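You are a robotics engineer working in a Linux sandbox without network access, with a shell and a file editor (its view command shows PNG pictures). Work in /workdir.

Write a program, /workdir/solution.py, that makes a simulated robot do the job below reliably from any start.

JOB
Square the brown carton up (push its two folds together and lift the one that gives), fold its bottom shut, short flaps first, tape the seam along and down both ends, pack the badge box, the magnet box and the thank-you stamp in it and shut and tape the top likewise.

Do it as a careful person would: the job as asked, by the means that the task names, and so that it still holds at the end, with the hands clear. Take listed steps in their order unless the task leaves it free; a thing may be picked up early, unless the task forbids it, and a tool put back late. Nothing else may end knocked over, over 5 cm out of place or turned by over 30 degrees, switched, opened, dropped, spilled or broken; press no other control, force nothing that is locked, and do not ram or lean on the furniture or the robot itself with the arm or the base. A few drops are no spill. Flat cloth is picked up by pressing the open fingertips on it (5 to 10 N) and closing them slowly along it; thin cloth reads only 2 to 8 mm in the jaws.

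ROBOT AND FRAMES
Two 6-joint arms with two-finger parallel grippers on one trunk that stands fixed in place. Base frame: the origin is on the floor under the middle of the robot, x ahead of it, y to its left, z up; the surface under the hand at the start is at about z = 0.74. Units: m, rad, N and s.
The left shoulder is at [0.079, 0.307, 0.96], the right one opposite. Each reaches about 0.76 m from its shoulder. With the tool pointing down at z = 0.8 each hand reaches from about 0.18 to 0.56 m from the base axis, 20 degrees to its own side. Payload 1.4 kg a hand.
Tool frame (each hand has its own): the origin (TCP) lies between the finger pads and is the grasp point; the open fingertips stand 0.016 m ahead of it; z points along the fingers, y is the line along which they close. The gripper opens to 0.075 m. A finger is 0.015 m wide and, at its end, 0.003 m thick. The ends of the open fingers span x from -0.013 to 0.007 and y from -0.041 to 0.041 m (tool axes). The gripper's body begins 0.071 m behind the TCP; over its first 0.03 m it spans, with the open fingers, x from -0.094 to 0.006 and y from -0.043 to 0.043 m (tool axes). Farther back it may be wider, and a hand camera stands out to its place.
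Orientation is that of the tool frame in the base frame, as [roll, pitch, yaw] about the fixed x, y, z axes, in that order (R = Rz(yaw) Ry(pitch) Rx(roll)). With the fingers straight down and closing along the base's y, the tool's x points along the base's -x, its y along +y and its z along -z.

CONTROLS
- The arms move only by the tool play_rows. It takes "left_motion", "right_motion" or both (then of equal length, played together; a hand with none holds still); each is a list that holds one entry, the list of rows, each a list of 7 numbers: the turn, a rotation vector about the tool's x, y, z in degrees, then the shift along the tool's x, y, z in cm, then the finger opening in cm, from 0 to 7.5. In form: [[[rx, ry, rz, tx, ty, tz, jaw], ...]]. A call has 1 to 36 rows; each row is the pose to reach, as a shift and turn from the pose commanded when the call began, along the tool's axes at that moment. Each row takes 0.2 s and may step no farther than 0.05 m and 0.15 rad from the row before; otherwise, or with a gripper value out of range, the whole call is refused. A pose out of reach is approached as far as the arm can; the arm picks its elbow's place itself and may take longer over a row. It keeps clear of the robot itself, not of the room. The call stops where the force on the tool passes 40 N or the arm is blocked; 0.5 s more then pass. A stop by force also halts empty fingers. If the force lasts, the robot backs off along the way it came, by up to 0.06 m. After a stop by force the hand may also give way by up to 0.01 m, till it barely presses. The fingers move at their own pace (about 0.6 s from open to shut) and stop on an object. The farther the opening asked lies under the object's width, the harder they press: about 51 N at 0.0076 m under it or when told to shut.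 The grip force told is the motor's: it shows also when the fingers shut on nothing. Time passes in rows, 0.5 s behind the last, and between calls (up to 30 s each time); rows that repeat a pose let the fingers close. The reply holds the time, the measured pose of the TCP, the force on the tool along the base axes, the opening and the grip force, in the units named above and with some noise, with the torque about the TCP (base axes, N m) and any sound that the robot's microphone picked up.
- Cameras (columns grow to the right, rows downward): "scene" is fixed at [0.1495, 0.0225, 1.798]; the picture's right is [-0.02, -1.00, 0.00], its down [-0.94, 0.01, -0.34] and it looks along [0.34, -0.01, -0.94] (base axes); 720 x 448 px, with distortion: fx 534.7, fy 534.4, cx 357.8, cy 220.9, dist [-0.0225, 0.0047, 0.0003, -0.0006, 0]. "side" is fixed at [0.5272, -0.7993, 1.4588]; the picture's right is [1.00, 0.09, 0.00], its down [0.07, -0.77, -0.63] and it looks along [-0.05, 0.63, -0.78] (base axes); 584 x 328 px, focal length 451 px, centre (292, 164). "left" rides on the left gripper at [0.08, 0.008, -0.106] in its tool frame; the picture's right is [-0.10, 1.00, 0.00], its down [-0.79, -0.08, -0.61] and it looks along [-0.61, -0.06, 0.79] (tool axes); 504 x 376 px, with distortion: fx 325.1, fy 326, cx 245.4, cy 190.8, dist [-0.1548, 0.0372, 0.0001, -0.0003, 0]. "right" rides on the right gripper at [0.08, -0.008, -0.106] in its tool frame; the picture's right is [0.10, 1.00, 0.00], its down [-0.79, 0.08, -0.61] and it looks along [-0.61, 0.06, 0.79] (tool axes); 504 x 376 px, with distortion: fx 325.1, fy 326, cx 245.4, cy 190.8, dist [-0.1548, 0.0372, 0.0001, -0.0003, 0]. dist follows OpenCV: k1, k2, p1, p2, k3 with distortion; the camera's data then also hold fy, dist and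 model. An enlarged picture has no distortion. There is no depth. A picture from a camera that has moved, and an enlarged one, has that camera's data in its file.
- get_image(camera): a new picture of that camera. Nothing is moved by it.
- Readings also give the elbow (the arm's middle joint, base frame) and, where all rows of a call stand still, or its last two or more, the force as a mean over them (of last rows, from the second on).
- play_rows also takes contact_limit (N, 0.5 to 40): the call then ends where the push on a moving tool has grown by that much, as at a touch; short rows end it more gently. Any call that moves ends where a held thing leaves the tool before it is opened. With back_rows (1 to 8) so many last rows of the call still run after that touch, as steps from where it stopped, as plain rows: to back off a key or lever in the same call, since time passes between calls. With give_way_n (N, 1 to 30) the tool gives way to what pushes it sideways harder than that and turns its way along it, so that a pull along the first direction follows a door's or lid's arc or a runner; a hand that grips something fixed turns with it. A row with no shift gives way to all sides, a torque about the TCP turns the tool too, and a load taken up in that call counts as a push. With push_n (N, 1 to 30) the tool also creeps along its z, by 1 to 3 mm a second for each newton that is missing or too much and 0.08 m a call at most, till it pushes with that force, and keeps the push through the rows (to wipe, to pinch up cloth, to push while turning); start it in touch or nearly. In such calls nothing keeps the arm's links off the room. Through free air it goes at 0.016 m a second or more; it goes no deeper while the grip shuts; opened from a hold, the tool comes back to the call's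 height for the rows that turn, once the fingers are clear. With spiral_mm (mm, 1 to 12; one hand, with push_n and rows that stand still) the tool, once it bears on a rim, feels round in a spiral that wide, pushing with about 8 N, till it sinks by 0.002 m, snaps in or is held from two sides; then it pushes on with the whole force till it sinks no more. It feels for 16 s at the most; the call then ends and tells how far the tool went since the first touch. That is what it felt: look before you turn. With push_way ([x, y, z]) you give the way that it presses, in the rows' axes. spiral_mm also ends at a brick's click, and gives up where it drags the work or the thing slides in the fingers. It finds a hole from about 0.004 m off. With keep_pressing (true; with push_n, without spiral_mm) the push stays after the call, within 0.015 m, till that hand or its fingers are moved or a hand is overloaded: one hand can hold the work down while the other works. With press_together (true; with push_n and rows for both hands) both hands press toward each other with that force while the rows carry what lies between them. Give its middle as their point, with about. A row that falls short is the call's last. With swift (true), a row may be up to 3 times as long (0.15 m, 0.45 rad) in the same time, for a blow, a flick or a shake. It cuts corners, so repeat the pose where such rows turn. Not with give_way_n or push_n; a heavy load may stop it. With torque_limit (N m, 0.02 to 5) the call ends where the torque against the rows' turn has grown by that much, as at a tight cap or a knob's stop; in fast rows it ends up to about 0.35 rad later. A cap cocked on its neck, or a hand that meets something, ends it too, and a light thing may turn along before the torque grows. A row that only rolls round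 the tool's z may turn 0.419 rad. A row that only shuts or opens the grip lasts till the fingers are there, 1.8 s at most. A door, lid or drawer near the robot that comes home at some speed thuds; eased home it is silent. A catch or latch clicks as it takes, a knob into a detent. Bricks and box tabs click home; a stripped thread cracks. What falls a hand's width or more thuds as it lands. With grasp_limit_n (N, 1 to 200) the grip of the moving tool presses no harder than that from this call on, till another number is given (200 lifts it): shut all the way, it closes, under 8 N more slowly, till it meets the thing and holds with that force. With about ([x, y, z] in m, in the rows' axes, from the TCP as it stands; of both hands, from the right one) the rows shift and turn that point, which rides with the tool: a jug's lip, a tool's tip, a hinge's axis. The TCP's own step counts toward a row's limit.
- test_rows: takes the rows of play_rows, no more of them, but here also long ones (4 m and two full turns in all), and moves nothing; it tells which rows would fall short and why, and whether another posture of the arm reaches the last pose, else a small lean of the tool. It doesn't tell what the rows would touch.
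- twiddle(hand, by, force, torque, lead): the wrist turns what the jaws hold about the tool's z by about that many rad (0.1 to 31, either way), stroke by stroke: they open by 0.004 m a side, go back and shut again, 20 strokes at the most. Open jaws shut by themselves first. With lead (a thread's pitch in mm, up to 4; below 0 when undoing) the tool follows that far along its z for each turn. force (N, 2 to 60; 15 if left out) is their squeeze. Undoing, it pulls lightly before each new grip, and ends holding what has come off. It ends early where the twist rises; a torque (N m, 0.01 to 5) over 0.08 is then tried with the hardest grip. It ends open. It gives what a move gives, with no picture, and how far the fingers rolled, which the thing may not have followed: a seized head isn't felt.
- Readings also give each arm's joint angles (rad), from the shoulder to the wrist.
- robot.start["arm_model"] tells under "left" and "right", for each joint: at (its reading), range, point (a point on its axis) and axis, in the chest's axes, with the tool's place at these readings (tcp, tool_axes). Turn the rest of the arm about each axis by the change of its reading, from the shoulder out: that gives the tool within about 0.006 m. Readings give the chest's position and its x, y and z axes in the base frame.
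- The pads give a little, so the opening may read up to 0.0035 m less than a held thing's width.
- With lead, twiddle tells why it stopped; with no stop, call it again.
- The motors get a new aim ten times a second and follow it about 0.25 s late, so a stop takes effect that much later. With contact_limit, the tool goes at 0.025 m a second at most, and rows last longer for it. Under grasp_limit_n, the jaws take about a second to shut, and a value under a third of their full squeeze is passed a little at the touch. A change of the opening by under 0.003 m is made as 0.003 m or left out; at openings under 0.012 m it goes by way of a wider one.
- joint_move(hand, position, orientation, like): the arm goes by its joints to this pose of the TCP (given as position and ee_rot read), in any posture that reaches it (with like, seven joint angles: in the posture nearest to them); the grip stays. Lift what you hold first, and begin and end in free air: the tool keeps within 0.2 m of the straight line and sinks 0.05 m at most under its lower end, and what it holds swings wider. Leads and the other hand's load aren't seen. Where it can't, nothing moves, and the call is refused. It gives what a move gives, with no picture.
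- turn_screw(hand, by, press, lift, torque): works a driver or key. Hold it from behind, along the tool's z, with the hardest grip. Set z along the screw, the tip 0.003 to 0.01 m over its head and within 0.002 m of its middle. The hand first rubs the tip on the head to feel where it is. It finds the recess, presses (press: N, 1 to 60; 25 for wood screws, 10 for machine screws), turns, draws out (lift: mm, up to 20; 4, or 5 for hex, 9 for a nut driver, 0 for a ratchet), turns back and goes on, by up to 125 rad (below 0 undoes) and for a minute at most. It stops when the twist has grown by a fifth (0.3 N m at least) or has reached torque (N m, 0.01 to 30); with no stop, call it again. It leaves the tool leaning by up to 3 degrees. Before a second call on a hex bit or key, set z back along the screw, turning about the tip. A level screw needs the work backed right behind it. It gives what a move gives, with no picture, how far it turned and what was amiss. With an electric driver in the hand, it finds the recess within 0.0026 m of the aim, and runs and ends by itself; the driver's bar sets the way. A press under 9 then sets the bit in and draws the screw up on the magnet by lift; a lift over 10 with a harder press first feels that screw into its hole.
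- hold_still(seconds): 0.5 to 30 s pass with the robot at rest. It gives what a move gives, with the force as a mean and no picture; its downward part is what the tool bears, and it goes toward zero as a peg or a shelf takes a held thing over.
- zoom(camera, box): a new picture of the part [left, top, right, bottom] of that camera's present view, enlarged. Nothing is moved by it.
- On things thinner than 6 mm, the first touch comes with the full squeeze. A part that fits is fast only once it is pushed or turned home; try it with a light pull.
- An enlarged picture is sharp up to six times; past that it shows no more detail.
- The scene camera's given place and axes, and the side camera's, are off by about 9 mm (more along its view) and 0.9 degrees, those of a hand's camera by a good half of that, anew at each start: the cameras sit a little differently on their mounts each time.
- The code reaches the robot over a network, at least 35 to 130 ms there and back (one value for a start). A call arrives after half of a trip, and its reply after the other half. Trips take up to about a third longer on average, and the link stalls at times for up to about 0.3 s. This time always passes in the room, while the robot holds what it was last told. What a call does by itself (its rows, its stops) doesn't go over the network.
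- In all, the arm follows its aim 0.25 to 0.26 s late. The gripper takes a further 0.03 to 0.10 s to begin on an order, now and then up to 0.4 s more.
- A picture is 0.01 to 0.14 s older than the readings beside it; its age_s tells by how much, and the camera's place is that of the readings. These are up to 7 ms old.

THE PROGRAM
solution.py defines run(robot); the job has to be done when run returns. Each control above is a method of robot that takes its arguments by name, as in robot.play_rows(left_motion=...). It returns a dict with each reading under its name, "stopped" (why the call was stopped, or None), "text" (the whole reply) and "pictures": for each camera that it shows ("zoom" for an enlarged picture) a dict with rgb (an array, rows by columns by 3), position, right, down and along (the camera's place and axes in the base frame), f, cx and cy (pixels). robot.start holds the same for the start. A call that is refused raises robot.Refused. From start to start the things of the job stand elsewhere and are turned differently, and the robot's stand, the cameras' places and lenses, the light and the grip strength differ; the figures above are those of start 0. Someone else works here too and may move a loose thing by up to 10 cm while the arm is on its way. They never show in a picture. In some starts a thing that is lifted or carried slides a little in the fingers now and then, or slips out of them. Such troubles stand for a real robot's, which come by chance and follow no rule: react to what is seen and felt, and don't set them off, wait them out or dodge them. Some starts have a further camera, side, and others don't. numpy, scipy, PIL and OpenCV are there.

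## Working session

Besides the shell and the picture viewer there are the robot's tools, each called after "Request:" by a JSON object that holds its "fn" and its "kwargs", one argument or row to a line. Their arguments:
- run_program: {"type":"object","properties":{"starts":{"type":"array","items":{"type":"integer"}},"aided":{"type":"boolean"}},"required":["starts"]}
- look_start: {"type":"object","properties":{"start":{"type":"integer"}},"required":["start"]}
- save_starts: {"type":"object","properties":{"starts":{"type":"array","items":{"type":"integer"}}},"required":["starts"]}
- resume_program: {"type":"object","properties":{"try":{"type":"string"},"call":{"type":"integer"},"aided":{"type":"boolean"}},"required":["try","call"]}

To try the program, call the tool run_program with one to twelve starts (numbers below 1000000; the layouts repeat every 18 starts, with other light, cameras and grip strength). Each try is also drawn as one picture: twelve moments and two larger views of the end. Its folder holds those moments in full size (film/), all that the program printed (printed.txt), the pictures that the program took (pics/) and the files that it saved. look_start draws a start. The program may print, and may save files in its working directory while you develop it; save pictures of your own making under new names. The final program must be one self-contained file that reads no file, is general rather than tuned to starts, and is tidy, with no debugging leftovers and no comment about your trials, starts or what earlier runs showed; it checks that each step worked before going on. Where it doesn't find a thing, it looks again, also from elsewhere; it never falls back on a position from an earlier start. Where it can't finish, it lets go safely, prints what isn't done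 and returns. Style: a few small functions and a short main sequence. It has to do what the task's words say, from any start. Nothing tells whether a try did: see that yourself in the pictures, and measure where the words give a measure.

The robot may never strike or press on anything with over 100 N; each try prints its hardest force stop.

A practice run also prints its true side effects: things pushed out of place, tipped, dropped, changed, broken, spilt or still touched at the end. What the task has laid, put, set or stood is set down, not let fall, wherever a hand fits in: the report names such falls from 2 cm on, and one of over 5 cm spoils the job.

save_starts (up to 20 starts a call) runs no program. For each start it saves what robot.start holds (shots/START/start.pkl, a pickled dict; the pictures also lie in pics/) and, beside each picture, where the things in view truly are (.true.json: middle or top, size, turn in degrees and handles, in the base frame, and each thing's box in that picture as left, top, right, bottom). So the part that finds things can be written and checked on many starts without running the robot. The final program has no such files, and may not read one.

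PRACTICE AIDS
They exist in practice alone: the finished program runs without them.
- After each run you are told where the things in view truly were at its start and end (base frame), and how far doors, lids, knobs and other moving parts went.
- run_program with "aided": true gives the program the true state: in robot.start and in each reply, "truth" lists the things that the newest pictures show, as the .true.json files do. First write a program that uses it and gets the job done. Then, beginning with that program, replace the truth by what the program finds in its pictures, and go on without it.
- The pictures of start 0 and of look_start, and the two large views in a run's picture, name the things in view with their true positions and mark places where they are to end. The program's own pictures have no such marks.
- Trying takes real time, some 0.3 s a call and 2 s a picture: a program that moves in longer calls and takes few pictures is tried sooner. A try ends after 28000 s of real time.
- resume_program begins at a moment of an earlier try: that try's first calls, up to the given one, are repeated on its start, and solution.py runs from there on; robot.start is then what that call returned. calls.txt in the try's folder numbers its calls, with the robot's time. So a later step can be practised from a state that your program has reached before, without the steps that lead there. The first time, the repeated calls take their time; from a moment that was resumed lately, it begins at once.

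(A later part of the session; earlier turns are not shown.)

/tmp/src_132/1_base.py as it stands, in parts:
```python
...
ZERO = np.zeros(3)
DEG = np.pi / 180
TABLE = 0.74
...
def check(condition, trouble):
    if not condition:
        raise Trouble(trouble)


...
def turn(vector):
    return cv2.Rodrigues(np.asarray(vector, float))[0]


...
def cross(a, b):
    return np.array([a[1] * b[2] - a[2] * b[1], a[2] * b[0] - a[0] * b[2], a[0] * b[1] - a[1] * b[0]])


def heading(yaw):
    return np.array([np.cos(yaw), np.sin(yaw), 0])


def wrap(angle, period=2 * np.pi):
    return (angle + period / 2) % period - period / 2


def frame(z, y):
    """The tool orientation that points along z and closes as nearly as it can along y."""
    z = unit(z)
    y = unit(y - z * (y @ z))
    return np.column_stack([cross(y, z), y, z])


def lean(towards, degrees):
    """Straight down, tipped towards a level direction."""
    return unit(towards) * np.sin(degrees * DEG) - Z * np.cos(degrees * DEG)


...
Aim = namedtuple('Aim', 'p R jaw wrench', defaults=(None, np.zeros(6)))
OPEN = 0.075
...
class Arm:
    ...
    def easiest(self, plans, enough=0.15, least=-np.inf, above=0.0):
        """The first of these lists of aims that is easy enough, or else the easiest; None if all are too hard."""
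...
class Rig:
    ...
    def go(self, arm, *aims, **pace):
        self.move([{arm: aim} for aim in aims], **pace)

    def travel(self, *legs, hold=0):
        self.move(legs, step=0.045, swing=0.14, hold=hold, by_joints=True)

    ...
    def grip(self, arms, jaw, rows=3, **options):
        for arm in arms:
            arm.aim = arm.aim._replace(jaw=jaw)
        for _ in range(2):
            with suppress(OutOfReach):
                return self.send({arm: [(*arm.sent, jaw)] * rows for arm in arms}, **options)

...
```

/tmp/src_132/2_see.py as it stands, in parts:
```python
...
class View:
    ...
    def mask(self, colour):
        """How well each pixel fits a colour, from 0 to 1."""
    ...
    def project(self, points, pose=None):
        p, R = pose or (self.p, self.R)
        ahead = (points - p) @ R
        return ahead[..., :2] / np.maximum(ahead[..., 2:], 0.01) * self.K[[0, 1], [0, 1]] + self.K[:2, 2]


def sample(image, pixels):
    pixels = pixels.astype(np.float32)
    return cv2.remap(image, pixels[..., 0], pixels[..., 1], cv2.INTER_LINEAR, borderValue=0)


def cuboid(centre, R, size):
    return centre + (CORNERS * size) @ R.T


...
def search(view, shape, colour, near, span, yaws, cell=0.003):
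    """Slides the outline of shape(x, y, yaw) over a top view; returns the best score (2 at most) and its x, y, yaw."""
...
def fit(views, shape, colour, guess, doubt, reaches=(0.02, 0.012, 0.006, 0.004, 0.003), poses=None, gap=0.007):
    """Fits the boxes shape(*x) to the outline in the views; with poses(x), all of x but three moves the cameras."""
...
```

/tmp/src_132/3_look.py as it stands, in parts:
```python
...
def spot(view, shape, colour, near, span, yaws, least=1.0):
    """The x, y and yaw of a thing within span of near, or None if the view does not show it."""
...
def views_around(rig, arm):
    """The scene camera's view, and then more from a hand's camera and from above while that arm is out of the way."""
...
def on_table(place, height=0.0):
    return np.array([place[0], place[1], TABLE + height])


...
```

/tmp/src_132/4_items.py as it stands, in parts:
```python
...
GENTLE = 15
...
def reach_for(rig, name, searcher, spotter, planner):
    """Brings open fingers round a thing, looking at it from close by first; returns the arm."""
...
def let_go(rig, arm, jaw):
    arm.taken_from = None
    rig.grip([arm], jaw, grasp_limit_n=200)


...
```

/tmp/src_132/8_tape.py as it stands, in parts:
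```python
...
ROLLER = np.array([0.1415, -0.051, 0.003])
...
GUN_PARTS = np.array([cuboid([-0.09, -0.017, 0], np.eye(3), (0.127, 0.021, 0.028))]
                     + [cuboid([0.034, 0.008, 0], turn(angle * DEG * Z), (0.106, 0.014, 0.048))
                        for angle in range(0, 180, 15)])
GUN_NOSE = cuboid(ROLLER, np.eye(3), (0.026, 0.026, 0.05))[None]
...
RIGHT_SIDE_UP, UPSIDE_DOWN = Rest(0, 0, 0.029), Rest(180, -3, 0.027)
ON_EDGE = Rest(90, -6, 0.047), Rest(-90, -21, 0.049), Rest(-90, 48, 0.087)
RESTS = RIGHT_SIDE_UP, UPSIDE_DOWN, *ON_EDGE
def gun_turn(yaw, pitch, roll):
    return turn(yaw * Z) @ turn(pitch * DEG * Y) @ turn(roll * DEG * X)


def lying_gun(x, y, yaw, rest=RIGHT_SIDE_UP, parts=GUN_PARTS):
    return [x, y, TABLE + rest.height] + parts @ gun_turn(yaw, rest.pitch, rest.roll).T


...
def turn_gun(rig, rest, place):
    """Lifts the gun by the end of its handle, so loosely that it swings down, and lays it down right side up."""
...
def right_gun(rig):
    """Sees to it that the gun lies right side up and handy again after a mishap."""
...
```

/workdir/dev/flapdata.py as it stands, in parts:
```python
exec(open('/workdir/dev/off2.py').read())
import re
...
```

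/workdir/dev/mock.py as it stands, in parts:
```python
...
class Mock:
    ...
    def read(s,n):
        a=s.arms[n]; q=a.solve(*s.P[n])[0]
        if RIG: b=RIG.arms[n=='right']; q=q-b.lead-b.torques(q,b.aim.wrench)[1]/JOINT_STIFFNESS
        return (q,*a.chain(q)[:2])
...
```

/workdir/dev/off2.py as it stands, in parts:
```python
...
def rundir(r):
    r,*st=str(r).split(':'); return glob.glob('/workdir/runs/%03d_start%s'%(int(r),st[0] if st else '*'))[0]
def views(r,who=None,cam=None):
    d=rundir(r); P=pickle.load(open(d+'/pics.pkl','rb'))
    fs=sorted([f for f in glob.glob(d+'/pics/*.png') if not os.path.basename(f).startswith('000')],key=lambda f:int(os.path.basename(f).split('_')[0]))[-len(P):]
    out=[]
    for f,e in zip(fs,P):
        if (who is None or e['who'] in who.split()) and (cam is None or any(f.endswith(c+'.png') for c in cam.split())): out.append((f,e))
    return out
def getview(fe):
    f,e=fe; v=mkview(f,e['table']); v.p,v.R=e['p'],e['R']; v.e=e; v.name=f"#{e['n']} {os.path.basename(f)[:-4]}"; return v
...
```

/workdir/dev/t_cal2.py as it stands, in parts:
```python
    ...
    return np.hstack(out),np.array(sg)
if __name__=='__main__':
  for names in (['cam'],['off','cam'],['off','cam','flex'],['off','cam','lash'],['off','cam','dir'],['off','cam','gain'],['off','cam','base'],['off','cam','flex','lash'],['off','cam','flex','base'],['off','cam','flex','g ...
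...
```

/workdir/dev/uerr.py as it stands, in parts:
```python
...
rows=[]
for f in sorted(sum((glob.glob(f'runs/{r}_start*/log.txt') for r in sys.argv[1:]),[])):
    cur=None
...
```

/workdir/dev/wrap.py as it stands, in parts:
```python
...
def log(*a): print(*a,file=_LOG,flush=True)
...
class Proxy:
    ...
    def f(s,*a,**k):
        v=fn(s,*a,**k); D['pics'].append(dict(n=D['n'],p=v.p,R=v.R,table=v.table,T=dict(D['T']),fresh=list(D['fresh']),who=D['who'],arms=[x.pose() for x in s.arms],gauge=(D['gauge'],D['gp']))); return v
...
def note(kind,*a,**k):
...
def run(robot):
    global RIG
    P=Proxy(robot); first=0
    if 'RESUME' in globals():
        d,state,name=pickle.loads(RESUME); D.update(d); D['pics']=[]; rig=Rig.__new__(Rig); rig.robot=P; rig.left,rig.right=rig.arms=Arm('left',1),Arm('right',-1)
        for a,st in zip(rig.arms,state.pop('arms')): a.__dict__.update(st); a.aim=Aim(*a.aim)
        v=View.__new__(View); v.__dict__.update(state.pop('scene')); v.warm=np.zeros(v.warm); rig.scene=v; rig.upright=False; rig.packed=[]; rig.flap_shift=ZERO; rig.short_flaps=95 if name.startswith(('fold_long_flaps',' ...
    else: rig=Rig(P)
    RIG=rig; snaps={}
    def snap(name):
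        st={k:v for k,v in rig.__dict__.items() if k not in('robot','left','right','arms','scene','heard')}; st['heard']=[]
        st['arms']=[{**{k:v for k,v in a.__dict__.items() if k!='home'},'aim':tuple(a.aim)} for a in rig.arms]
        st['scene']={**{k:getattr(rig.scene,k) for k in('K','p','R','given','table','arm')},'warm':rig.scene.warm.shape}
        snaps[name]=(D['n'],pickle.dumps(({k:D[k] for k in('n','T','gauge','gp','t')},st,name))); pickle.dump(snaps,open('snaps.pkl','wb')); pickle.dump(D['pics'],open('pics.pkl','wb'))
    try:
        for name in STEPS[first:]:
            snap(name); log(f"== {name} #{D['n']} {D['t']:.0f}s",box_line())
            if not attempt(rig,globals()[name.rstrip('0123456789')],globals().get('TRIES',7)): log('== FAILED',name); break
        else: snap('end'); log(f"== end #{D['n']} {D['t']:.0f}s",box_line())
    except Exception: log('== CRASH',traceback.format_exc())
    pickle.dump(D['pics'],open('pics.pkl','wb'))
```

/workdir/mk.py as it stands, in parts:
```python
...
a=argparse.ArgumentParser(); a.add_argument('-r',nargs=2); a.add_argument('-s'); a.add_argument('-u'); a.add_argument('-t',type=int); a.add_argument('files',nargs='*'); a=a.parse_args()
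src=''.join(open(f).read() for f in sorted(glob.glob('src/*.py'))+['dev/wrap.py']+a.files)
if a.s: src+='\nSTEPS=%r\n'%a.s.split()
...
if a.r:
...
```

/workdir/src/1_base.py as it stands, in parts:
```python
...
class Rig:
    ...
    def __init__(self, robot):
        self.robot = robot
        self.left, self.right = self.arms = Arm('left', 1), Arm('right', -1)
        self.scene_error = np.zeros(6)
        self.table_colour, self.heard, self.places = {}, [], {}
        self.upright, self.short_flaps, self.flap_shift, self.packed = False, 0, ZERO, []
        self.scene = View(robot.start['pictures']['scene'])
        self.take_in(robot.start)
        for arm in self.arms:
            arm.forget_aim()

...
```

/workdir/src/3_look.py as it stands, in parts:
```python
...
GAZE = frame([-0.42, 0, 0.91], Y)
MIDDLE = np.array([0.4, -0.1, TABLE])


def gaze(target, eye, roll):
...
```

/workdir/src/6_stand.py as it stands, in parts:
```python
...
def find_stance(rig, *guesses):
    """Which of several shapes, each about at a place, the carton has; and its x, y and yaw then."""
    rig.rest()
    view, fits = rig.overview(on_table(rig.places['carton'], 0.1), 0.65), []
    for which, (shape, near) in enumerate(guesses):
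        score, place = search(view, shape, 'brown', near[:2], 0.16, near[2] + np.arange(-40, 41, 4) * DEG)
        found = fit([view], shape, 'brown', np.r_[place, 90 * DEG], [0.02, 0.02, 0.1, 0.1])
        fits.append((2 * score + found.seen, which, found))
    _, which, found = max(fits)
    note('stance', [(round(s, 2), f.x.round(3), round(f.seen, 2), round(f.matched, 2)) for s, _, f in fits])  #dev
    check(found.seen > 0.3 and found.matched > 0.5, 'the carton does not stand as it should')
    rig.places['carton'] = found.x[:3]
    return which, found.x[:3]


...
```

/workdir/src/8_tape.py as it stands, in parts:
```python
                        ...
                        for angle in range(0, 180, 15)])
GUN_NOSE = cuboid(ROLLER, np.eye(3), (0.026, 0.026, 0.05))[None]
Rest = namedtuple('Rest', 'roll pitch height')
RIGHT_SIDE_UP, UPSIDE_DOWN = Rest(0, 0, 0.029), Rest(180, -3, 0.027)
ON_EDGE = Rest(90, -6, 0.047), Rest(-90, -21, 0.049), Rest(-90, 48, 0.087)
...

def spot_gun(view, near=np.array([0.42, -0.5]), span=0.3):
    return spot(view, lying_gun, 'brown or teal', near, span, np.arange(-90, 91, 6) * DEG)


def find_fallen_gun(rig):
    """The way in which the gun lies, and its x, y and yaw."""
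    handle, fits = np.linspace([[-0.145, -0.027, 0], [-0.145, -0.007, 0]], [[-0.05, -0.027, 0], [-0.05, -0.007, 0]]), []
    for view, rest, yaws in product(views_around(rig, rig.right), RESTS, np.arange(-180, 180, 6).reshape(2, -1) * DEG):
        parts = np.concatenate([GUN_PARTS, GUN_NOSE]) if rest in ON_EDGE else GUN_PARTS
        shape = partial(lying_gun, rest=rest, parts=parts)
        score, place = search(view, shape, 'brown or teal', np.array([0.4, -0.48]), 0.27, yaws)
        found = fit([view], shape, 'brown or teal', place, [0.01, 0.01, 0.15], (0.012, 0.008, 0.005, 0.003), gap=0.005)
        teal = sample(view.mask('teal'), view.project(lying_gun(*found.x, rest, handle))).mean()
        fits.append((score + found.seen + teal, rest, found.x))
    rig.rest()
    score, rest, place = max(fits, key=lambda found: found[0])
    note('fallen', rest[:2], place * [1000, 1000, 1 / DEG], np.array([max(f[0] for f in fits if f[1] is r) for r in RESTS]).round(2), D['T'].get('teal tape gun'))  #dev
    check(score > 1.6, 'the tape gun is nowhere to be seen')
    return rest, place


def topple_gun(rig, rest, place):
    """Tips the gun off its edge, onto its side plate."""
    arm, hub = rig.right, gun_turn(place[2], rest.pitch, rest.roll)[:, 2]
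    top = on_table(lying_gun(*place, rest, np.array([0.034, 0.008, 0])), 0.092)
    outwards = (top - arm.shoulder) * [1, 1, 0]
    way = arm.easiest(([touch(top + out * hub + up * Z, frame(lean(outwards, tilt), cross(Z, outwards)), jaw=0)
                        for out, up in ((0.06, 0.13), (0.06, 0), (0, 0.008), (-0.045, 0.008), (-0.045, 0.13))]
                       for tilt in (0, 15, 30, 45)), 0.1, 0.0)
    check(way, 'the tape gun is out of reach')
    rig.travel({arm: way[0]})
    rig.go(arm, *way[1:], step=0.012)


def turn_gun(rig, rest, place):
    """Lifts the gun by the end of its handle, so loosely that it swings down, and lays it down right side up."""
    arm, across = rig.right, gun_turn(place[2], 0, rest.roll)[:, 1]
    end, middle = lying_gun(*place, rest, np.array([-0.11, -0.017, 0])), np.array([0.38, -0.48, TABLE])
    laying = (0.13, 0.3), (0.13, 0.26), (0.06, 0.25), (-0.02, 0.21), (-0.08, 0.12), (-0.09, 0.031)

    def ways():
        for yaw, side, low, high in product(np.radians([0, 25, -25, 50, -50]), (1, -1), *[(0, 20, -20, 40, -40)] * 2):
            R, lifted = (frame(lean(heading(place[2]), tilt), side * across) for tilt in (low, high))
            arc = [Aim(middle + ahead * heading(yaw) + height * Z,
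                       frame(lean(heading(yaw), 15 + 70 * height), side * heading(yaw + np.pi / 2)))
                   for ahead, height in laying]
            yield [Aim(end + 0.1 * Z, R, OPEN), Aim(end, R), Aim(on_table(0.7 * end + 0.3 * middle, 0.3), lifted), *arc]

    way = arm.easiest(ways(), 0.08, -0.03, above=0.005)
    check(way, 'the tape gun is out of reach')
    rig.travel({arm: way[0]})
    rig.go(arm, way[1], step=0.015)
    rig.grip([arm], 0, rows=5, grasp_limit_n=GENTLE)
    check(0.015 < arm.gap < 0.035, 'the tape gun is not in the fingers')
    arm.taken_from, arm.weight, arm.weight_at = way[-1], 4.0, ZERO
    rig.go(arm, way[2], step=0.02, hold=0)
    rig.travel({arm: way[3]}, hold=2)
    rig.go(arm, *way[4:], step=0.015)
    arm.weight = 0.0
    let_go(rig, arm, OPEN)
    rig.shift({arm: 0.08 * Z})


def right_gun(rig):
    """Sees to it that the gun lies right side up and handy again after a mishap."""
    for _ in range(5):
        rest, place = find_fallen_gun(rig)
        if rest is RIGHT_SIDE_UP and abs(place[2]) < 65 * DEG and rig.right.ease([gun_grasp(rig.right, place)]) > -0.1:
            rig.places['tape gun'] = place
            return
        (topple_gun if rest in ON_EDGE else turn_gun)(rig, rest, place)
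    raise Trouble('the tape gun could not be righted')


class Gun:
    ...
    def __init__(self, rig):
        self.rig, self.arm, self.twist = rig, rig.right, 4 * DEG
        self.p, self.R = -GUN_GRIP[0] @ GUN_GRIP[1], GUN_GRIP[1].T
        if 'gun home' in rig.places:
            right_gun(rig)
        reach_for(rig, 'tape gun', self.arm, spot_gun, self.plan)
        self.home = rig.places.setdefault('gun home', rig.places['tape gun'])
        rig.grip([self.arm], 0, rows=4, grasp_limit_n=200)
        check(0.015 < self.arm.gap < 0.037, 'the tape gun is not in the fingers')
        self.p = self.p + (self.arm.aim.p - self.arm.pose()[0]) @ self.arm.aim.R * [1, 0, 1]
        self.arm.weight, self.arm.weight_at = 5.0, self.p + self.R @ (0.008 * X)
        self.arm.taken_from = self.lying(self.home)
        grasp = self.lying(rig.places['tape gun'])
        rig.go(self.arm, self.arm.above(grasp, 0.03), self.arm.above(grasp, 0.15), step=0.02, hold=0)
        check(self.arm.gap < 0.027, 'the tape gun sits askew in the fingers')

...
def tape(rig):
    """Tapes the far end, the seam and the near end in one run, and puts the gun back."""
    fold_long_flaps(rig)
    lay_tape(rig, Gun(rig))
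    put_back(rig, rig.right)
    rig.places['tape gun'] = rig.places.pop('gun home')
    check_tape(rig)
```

```bash
cd /workdir && cat > /tmp/f1.py <<'EOF'
exec(open('dev/off2.py').read())
import re,multiprocessing as mp
cases=[]
for r in '112:46 113:46 115:51 115:55 115:59 116:59 126:72 126:75 128:84 128:85 133:100 133:99'.split():
    ns=[]; V=None
    for line in open(rundir(r)+'/log.txt'):
        m=re.match(r'#(\d+) pic \w+ (\w+)',line)
        if m: ns=ns+[int(m[1])] if m[2]=='views_around' else []
        if line.startswith('  fallen ('):
            t=eval(line[line.index("{'name"):]); cases.append((r,ns[-13:],t)); ns=[]
def one(c):
    r,ns,t=c; V=[getview(fe) for fe in views(r) if fe[1]['n'] in ns]
    handle=np.linspace([[-0.145, -0.027, 0], [-0.145, -0.007, 0]], [[-0.05, -0.027, 0], [-0.05, -0.007, 0]]); out=[]
    for rest in RESTS:
        parts = np.concatenate([GUN_PARTS, GUN_NOSE]) if rest in ON_EDGE else GUN_PARTS
        shape = partial(lying_gun, rest=rest, parts=parts); fits=[]
        for view,yaws in product(V,np.arange(-180, 180, 6).reshape(2, -1) * DEG):
            score, place = search(view, shape, 'brown or teal', np.array([0.4, -0.48]), 0.27, yaws)
            found = fit([view], shape, 'brown or teal', place, [0.01, 0.01, 0.15], (0.012, 0.008, 0.005, 0.003), gap=0.005)
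            teal = sample(view.mask('teal'), view.project(lying_gun(*found.x, rest, handle))).mean()
            fits.append((score + found.seen + teal, found.x))
        s,x=max(fits,key=lambda f:f[0])
        J=fit(V, shape, 'brown or teal', x, [0.01, 0.01, 0.15], (0.012, 0.008, 0.005, 0.003), gap=0.005)
        out.append((s,J.seen,J.matched,J.x))
    return f"{r} n{len(V)} z{t['centre'][2]} tilt{t['tilt']} y{t['centre'][1]} old {np.round([o[0] for o in out],2)} seen {np.round([o[1] for o in out],2)} matched {np.round([o[2] for o in out],2)}"
if __name__=='__main__':
    cv2.setNumThreads(1)
    with mp.Pool(4) as p: print('\n'.join(p.map(one,cases,1)))
EOF
nproc; time OMP_NUM_THREADS=1 python3 /tmp/f1.py
```

```text
2
112:46 n7 z0.768 tilt174 y-0.441 old [1.91 2.5  1.61 1.54 1.49] seen [0.1  0.25 0.08 0.11 0.09] matched [0.59 0.58 0.31 0.34 0.33]
113:46 n7 z0.767 tilt176 y-0.441 old [1.83 2.5  1.61 1.54 1.49] seen [0.1  0.28 0.09 0.1  0.09] matched [0.55 0.64 0.31 0.32 0.34]
113:46 n7 z0.767 tilt176 y-0.441 old [1.83 2.47 1.6  1.53 1.5 ] seen [0.13 0.35 0.08 0.1  0.09] matched [0.75 0.86 0.31 0.33 0.35]
113:46 n7 z0.769 tilt0 y-0.506 old [3.08 2.26 2.3  2.38 1.86] seen [0.44 0.3  0.14 0.15 0.11] matched [0.61 0.46 0.35 0.41 0.33]
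113:46 n7 z0.769 tilt0 y-0.506 old [3.08 2.26 2.31 2.4  1.84] seen [0.44 0.31 0.12 0.16 0.22] matched [0.6  0.46 0.32 0.4  0.53]
113:46 n7 z0.769 tilt0 y-0.393 old [3.15 2.33 2.46 2.58 2.06] seen [0.44 0.22 0.18 0.18 0.21] matched [0.58 0.35 0.4  0.46 0.51]
113:46 n7 z0.79 tilt90 y-0.311 old [1.95 2.03 2.1  2.65 1.04] seen [0.15 0.16 0.22 0.43 0.17] matched [0.39 0.51 0.62 0.74 0.38]
113:46 n7 z0.769 tilt0 y-0.185 old [2.25 1.89 1.73 0.98 1.3 ] seen [0.5  0.17 0.12 0.13 0.17] matched [0.82 0.74 0.28 0.44 0.58]
113:46 n7 z0.769 tilt0 y-0.454 old [3.07 2.27 2.29 2.49 2.24] seen [0.35 0.26 0.15 0.23 0.15] matched [0.5  0.44 0.36 0.46 0.27]
113:46 n7 z0.769 tilt0 y-0.454 old [3.09 2.28 2.28 2.48 2.25] seen [0.34 0.24 0.15 0.18 0.14] matched [0.51 0.41 0.36 0.31 0.27]
113:46 n7 z0.767 tilt175 y-0.234 old [1.81 2.46 1.83 1.62 0.86] seen [0.14 0.27 0.08 0.06 0.08] matched [0.75 0.63 0.31 0.23 0.34]
115:51 n7 z0.769 tilt0 y-0.467 old [3.07 2.01 2.06 2.37 1.87] seen [0.43 0.22 0.14 0.16 0.35] matched [0.62 0.37 0.38 0.42 0.66]
115:55 n7 z0.769 tilt0 y-0.6 old [3.07 2.24 2.39 2.56 2.05] seen [0.38 0.22 0.19 0.24 0.21] matched [0.57 0.38 0.39 0.47 0.53]
115:59 n7 z0.769 tilt0 y-0.723 old [2.69 2.14 2.16 2.63 1.64] seen [0.35 0.19 0.22 0.34 0.26] matched [0.44 0.26 0.36 0.47 0.47]
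115:59 n7 z0.769 tilt0 y-0.723 old [2.72 2.15 2.16 2.6  1.65] seen [0.35 0.19 0.21 0.33 0.23] matched [0.45 0.26 0.35 0.46 0.43]
115:59 n7 z0.769 tilt0 y-0.723 old [2.69 2.16 2.26 2.61 1.64] seen [0.35 0.2  0.23 0.32 0.23] matched [0.45 0.27 0.38 0.45 0.43]
116:59 n7 z0.769 tilt0 y-0.688 old [2.75 2.07 2.3  2.74 1.61] seen [0.35 0.21 0.25 0.34 0.25] matched [0.43 0.27 0.41 0.45 0.44]
116:59 n7 z0.769 tilt0 y-0.708 old [2.71 2.09 2.28 2.65 1.63] seen [0.35 0.19 0.23 0.34 0.08] matched [0.42 0.25 0.39 0.46 0.26]
116:59 n7 z0.769 tilt0 y-0.744 old [2.68 2.1  2.23 2.63 1.64] seen [0.38 0.25 0.23 0.36 0.08] matched [0.46 0.33 0.36 0.49 0.28]
126:72 n7 z0.769 tilt0 y-0.571 old [3.1  2.34 2.34 2.43 2.02] seen [0.33 0.26 0.12 0.15 0.25] matched [0.54 0.51 0.34 0.45 0.61]
126:75 n7 z0.769 tilt0 y-0.543 old [3.36 2.3  2.28 2.61 1.99] seen [0.39 0.27 0.15 0.19 0.21] matched [0.64 0.55 0.38 0.44 0.46]
128:84 n13 z0.769 tilt0 y-0.523 old [3.16 2.29 2.18 2.58 1.89] seen [0.4  0.25 0.24 0.24 0.18] matched [0.53 0.43 0.49 0.4  0.37]
128:85 n13 z0.769 tilt0 y-0.47 old [3.12 2.34 2.13 2.63 2.24] seen [0.43 0.27 0.2  0.23 0.25] matched [0.58 0.48 0.49 0.4  0.47]
128:85 n13 z0.769 tilt0 y-0.469 old [3.12 2.34 2.15 2.64 2.19] seen [0.45 0.28 0.1  0.23 0.26] matched [0.6  0.49 0.31 0.43 0.49]
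128:85 n13 z0.769 tilt0 y-0.468 old [3.14 2.36 2.15 2.64 2.18] seen [0.44 0.29 0.11 0.25 0.28] matched [0.6  0.5  0.32 0.47 0.49]
128:85 n13 z0.769 tilt0 y-0.468 old [3.1  2.37 2.15 2.65 2.21] seen [0.45 0.28 0.1  0.23 0.26] matched [0.61 0.52 0.31 0.43 0.48]
133:100 n13 z0.801 tilt90 y-0.198 old [1.84 2.16 2.43 2.48 1.46] seen [0.07 0.08 0.19 0.25 0.29] matched [0.26 0.27 0.49 0.5  0.74]
133:100 n13 z0.789 tilt90 y-0.224 old [2.04 1.77 2.85 2.71 1.89] seen [0.15 0.08 0.28 0.33 0.3 ] matched [0.56 0.28 0.64 0.64 0.64]
133:100 n13 z0.789 tilt90 y-0.197 old [1.62 1.95 2.44 2.29 1.48] seen [0.07 0.1  0.2  0.24 0.11] matched [0.29 0.39 0.59 0.59 0.39]
133:100 n13 z0.789 tilt90 y-0.166 old [1.71 1.65 0.76 0.79 0.74] seen [0.04 0.07 0.07 0.05 0.02] matched [0.3  0.48 0.95 0.93 1.  ]
133:100 n13 z0.789 tilt90 y-0.159 old [1.66 1.6  0.77 0.79 0.74] seen [0.05 0.08 0.07 0.05 0.  ] matched [0.31 0.49 0.95 0.94 1.  ]
133:100 n13 z0.789 tilt90 y-0.153 old [1.62 1.31 0.77 0.79 0.74] seen [0.04 0.02 0.06 0.04 0.01] matched [0.33 0.21 1.   1.   0.91]
133:100 n13 z0.789 tilt90 y-0.142 old [1.6  1.29 0.76 0.79 0.74] seen [0.07 0.04 0.06 0.04 0.  ] matched [0.54 0.52 0.94 0.92 0.41]
133:100 n13 z0.789 tilt90 y-0.141 old [1.26 1.14 0.77 0.79 0.74] seen [0.05 0.02 0.06 0.04 0.01] matched [0.53 0.26 0.95 0.93 0.74]
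133:100 n13 z0.789 tilt90 y-0.141 old [1.36 1.02 0.77 0.79 0.73] seen [0.05 0.02 0.06 0.04 0.01] matched [0.51 0.22 0.95 0.93 0.79]
133:99 n13 z0.769 tilt0 y-0.521 old [3.04 2.26 2.38 2.65 2.14] seen [0.31 0.21 0.13 0.21 0.23] matched [0.47 0.38 0.3  0.45 0.62]
133:99 n13 z0.769 tilt0 y-0.542 old [3.03 2.26 2.35 2.71 2.36] seen [0.31 0.2  0.15 0.25 0.19] matched [0.47 0.36 0.35 0.51 0.42]
133:99 n13 z0.769 tilt0 y-0.567 old [2.96 2.26 2.32 2.7  2.29] seen [0.3  0.2  0.14 0.25 0.2 ] matched [0.45 0.37 0.32 0.51 0.51]
real	5m31.300s
user	9m54.089s
sys	0m12.614s
```

```bash
cd /workdir && cat > /tmp/e2.py <<'EOF'
def sub(p,a,b):
    s=open(p).read(); assert s.count(a)==1,(p,a,s.count(a)); open(p,'w').write(s.replace(a,b))
import glob
p=glob.glob('src/8_tape*')[0]
s=open(p).read()
a=s[s.index('def spot_gun('):s.index('def turn_gun(')]
b='''def teal_handle(view, place, rest=RIGHT_SIDE_UP, end=-0.145):
    """How much of the handle shows where it should, if the gun lies so."""
    handle = np.linspace([[end, -0.025, 0], [end, -0.009, 0]], [[-0.045, -0.025, 0], [-0.045, -0.009, 0]])
    return sample(view.mask('teal'), view.project(lying_gun(*place, rest, handle))).mean()


def spot_gun(view, near=np.array([0.42, -0.5]), span=0.3):
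    place = spot(view, lying_gun, 'brown or teal', near, span, np.arange(-90, 91, 6) * DEG)
    return place if place is not None and teal_handle(view, place, end=-0.1) > 0.4 else None


def find_fallen_gun(rig):
    """The way in which the gun lies, and its x, y and yaw."""
    views, best = list(views_around(rig, rig.right)), []
    rig.rest()
    for rest in RESTS:
        parts = np.concatenate([GUN_PARTS, GUN_NOSE]) if rest in ON_EDGE else GUN_PARTS
        shape, fits = partial(lying_gun, rest=rest, parts=parts), []
        refine = partial(fit, shape=shape, colour='brown or teal', doubt=[0.01, 0.01, 0.15], reaches=CLOSE, gap=0.005)
        for view, yaws in product(views, np.arange(-180, 180, 6).reshape(2, -1) * DEG):
            score, place = search(view, shape, 'brown or teal', np.array([0.4, -0.45]), 0.3, yaws)
            found = refine([view], guess=place)
            fits.append((score + found.seen + teal_handle(view, found.x, rest), found.x))
        score, place = max(fits, key=lambda found: found[0])
        best.append((score + 5 * refine(views, guess=place).seen, rest, place))
    score, rest, place = max(best, key=lambda found: found[0])
    note('fallen', rest[:2], place * [1000, 1000, 1 / DEG], np.round([f[0] for f in best], 2), D['T'].get('teal tape gun'))  #dev
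    check(score > 2.4, 'the tape gun is nowhere to be seen')
    return rest, place


def take_handle(rig, way, force):
    """Begins a way that leads from above the gun to its handle, and closes the fingers on that."""
    check(way, 'the tape gun is out of reach')
    rig.travel({rig.right: way[0]})
    rig.go(rig.right, way[1], step=0.015)
    rig.grip([rig.right], 0, rows=5, grasp_limit_n=force)
    check(0.015 < rig.right.gap < 0.037, 'the tape gun is not in the fingers')


def tip_gun(rig, rest, place):
    """Draws the gun that stands on edge to a clear spot, and tips it onto its side plate."""
    arm, hub = rig.right, gun_turn(place[2], rest.pitch, rest.roll)[:, 2]
    handle, edge = lying_gun(*place, rest, np.array([-0.08, -0.017, 0])), on_table(place) - 0.027 * hub

    def ways():
        for most, side, tilt in product((90, 45, 0), (1, -1), (20, 0, 40, -20)):
            R = frame(lean(heading(place[2]), tilt - rest.pitch / 2), side * hub)
            swing = turn(np.clip(-wrap(place[2]), -most * DEG, most * DEG) * Z)
            tipped = [Aim(CLEAR_SPOT + T @ (handle - edge) + up * Z, T @ R)
                      for angle, up in ((0, 0.012), (30, 0.004), (55, 0))
                      for T in [swing @ turn(angle * DEG * cross(hub, Z))]]
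            yield [Aim(handle + 0.1 * Z, R, OPEN), Aim(handle, R), Aim(handle + 0.012 * Z, R), *tipped]

    way = arm.easiest(ways(), 0.08, -0.03, above=0.005)
    take_handle(rig, way, 200)
    rig.go(arm, *way[2:], step=0.015, swing=0.07)
    let_go(rig, arm, arm.gap + 0.025)
    p, R = way[-1][:2]
    rig.go(arm, Aim(p - 0.05 * R[:, 2], R), Aim(p - 0.07 * R[:, 2] + 0.1 * Z, R), step=0.02)


'''
sub(p,a,b)
sub(p,'''GUN_NOSE = cuboid(ROLLER, np.eye(3), (0.026, 0.026, 0.05))[None]
''','''GUN_NOSE = cuboid(ROLLER, np.eye(3), (0.026, 0.026, 0.05))[None]
CLEAR_SPOT = np.array([0.38, -0.48, TABLE])
''')
sub(p,'''    end, middle = lying_gun(*place, rest, np.array([-0.11, -0.017, 0])), np.array([0.38, -0.48, TABLE])
''','''    end = lying_gun(*place, rest, np.array([-0.11, -0.017, 0]))
''')
sub(p,"Aim(middle + ahead * heading(yaw)","Aim(CLEAR_SPOT + ahead * heading(yaw)")
sub(p,'''            yield [Aim(end + 0.1 * Z, R, OPEN), Aim(end, R), Aim(on_table(0.7 * end + 0.3 * middle, 0.3), lifted), *arc]
''','''            hanging = Aim(on_table(0.7 * end + 0.3 * CLEAR_SPOT, 0.3), lifted)
            yield [Aim(end + 0.1 * Z, R, OPEN), Aim(end, R), hanging, *arc]
''')
sub(p,'''    check(way, 'the tape gun is out of reach')
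    rig.travel({arm: way[0]})
    rig.go(arm, way[1], step=0.015)
    rig.grip([arm], 0, rows=5, grasp_limit_n=GENTLE)
    check(0.015 < arm.gap < 0.035, 'the tape gun is not in the fingers')
''','''    take_handle(rig, way, GENTLE)
''')
sub(p,"(topple_gun if","(tip_gun if")
sub(p,'''        if 'gun home' in rig.places:
            right_gun(rig)
        reach_for(rig, 'tape gun', self.arm, spot_gun, self.plan)
        self.home = rig.places.setdefault('gun home', rig.places['tape gun'])
        rig.grip([self.arm], 0, rows=4, grasp_limit_n=200)
        check(0.015 < self.arm.gap < 0.037, 'the tape gun is not in the fingers')
''','''        if rig.gun_astray:
            right_gun(rig)
        rig.gun_astray = True
        reach_for(rig, 'tape gun', self.arm, spot_gun, self.plan)
        rig.grip([self.arm], 0, rows=4, grasp_limit_n=200)
        check(0.015 < self.arm.gap < 0.037, 'the tape gun is not in the fingers')
        self.home = rig.places.setdefault('gun home', rig.places['tape gun'])
''')
sub(p,'''    rig.places['tape gun'] = rig.places.pop('gun home')
''','''    rig.places['tape gun'], rig.gun_astray = rig.places.pop('gun home'), False
''')
p=glob.glob('src/1_base*')[0]
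sub(p,'''        self.upright, self.short_flaps, self.flap_shift, self.packed = False, 0, ZERO, []
''','''        self.upright, self.short_flaps, self.flap_shift, self.packed, self.gun_astray = False, 0, ZERO, [], False
''')
p=glob.glob('src/3_look*')[0]
sub(p,"[0.01, 0.01, 0.15], (0.012, 0.008, 0.005, 0.003), gap=0.005)","[0.01, 0.01, 0.15], CLOSE, gap=0.005)")
sub(p,'''MIDDLE = np.array([0.4, -0.1, TABLE])
''','''MIDDLE = np.array([0.4, -0.1, TABLE])
CLOSE = 0.012, 0.008, 0.005, 0.003
''')
sub('dev/wrap.py',"rig.flap_shift=ZERO;","rig.flap_shift=ZERO; rig.gun_astray=False;")
p=glob.glob('src/6_stand*')[0]
sub(p,"check(found.seen > 0.3 and found.matched > 0.5,","check(found.seen > 0.24 and found.matched > 0.5,")
EOF
python3 /tmp/e2.py && grep -n "CLOSE\b" src/* | cut -c1-120; cat > dev/x_gun.py <<'EOF'

def regun(rig):
    D['n']=CALL
    for arm in rig.arms: rig.swing(arm, arm.home)
    right_gun(rig)
CALL=223
EOF
./mk.py -r 133:100 tape -s "regun" -t 1 dev/x_gun.py
```

```text
src/2_see.py:93:    thing = cv2.morphologyEx(sample(view.mask(colour), pixels), cv2.MORPH_CLOSE, np.ones((13, 13))) * (1
src/3_look.py:7:CLOSE = 0.012, 0.008, 0.005, 0.003
src/3_look.py:42:    found = fit([view], shape, colour, place, [0.01, 0.01, 0.15], CLOSE, gap=0.005)
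src/8_tape.py:51:        refine = partial(fit, shape=shape, colour='brown or teal', doubt=[0.01, 0.01, 0.15], reaches=CL
133_start100 call 183
```

Request:
{"fn": "resume_program", "kwargs": {
  "try": "133_start100",
  "call": 223,
  "aided": true
}}

```text
start 100: the program ran to its end; ended at 384 s after 26 calls; force stops 0; side effects: order tape gun is still touched; picture: runs/137_start100/film.png
truly, at the start (base frame, m): brown carton middle [0.362, 0.053, 0.742], turned -65.0 degrees; badge box middle [0.246, 0.251, 0.755], turned 80.0 degrees; brown carton inside top [0.321, 0.034, 0.818], turned -65.0 degrees; magnet box middle [0.365, 0.293, 0.757], turned 99.0 degrees; thank-you stamp middle [0.577, 0.172, 0.752], turned -45.0 degrees; brown carton front bottom flap middle [0.281, 0.016, 0.742], turned to 0.0 degrees (shut 90.0, open 0.0); brown carton left bottom flap middle [0.27, 0.049, 0.748], turned to 0.0 degrees (shut 90.0, open 0.0); brown carton back bottom flap middle [0.345, -0.12, 0.751], turned to 0.0 degrees (shut 90.0, open 0.0); brown carton left wall middle [0.347, 0.085, 0.748], turned to 2.0 degrees (shut 90.0, open 0.0); brown carton right bottom flap middle [0.363, -0.15, 0.744], turned to -0.0 degrees (shut 90.0, open 0.0); brown carton back wall middle [0.425, -0.083, 0.751], turned to 178.0 degrees (shut 90.0, open 0.0); brown carton left top flap middle [0.424, 0.121, 0.748], turned to 0.0 degrees (shut 90.0, open 0.0); brown carton right wall middle [0.44, -0.115, 0.744], turned to 2.0 degrees (shut 90.0, open 0.0); brown carton front top flap middle [0.442, 0.091, 0.742], turned to 0.0 degrees (shut 90.0, open 0.0); brown carton back top flap middle [0.506, -0.045, 0.751], turned to 0.0 degrees (shut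 90.0, open 0.0); teal tape gun middle [0.409, -0.388, 0.769], turned 14.0 degrees
truly, at the end (base frame, m): brown carton middle [0.348, 0.041, 0.866], turned -163.0 degrees; badge box middle [0.413, 0.325, 0.755], turned 0.0 degrees; brown carton inside top [0.371, -0.033, 0.911], turned -163.0 degrees; magnet box middle [0.313, 0.324, 0.757], turned -180.0 degrees; thank-you stamp middle [0.51, 0.325, 0.752], turned 0.0 degrees; teal tape gun middle [0.315, -0.198, 0.801], turned -11.0 degrees; brown carton back bottom flap middle [0.378, -0.079, 0.94], turned to 52.8 degrees (shut 90.0, open 0.0); brown carton back wall middle [0.387, -0.108, 0.866], turned to 92.6 degrees (shut 90.0, open 0.0); brown carton right bottom flap middle [0.298, -0.057, 0.908], turned to 97.9 degrees (shut 90.0, open 0.0); brown carton right wall middle [0.261, -0.067, 0.866], turned to 87.4 degrees (shut 90.0, open 0.0); brown carton front bottom flap middle [0.357, 0.012, 0.941], turned to 51.8 degrees (shut 90.0, open 0.0); brown carton back top flap middle [0.387, -0.107, 0.778], turned to 1.1 degrees (shut 90.0, open 0.0); brown carton right top flap middle [0.261, -0.067, 0.782], turned to -0.1 degrees (shut 90.0, open 0.0); brown carton left bottom flap middle [0.438, -0.01, 0.908], turned to 97.6 degrees (shut 90.0, open 0.0); brown carton front top flap middle [0.349, 0.04, 0.778], turned to 0.3 degrees (shut 90.0, open 0.0)
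truly, parts that move: brown carton front bottom flap turns from 90 (shut) to 0 (open) degrees: 0 at the start, -1.5 to 90.5 on the way, 51.8 at the end; brown carton left bottom flap turns from 90 (shut) to 0 (open) degrees: 0 at the start, 0 to 166.1 on the way, 97.6 at the end; brown carton back bottom flap turns from 90 (shut) to 0 (open) degrees: 0 at the start, -21 to 90.5 on the way, 52.8 at the end; brown carton left wall turns from 90 (shut) to 0 (open) degrees: 2 at the start, 2 to 135 on the way, 87.4 at the end; brown carton right bottom flap turns from 90 (shut) to 0 (open) degrees: -0 at the start, -0.1 to 168.8 on the way, 97.9 at the end; brown carton back wall turns from 90 (shut) to 0 (open) degrees: 178 at the start, 45 to 178 on the way, 92.6 at the end; brown carton left top flap turns from 90 (shut) to 0 (open) degrees: 0 at the start, 0 to 0 on the way, 0 at the end; brown carton right wall turns from 90 (shut) to 0 (open) degrees: 2 at the start, 2 to 135 on the way, 87.4 at the end
regun: the tape gun is out of reach
```

```bash
cd /workdir && grep -v " pic \|views_around" runs/137_start100/log.txt | sed -e "s/{'name.*'centre'/ /" -e "s/'size.*'yaw'//" -e "s/'foot.*//" -e "s/ el-90.*//" | cut -c1-190 | head -50
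```

```text
== regun #183 280s C[355 -36 866]
#224 338s regun C[355 -35 866]
#225 339s regun C[355 -35 866]
#245 361s rest C[355 -34 866]
  fallen (-90, -21) [ 314.285 -205.329   -8.327] [2.44 2.65 3.44 3.78 2.35]  : [0.315, -0.198, 0.801], : -11.0, 'tilt': 90, 
  TROUBLE regun the tape gun is out of reach
#246 381s let_go C[355 -34 866]
#247 382s let_go C[355 -34 866]
#248 383s back_off C[355 -34 866]
#249 384s back_off C[355 -34 866]
== FAILED regun
```

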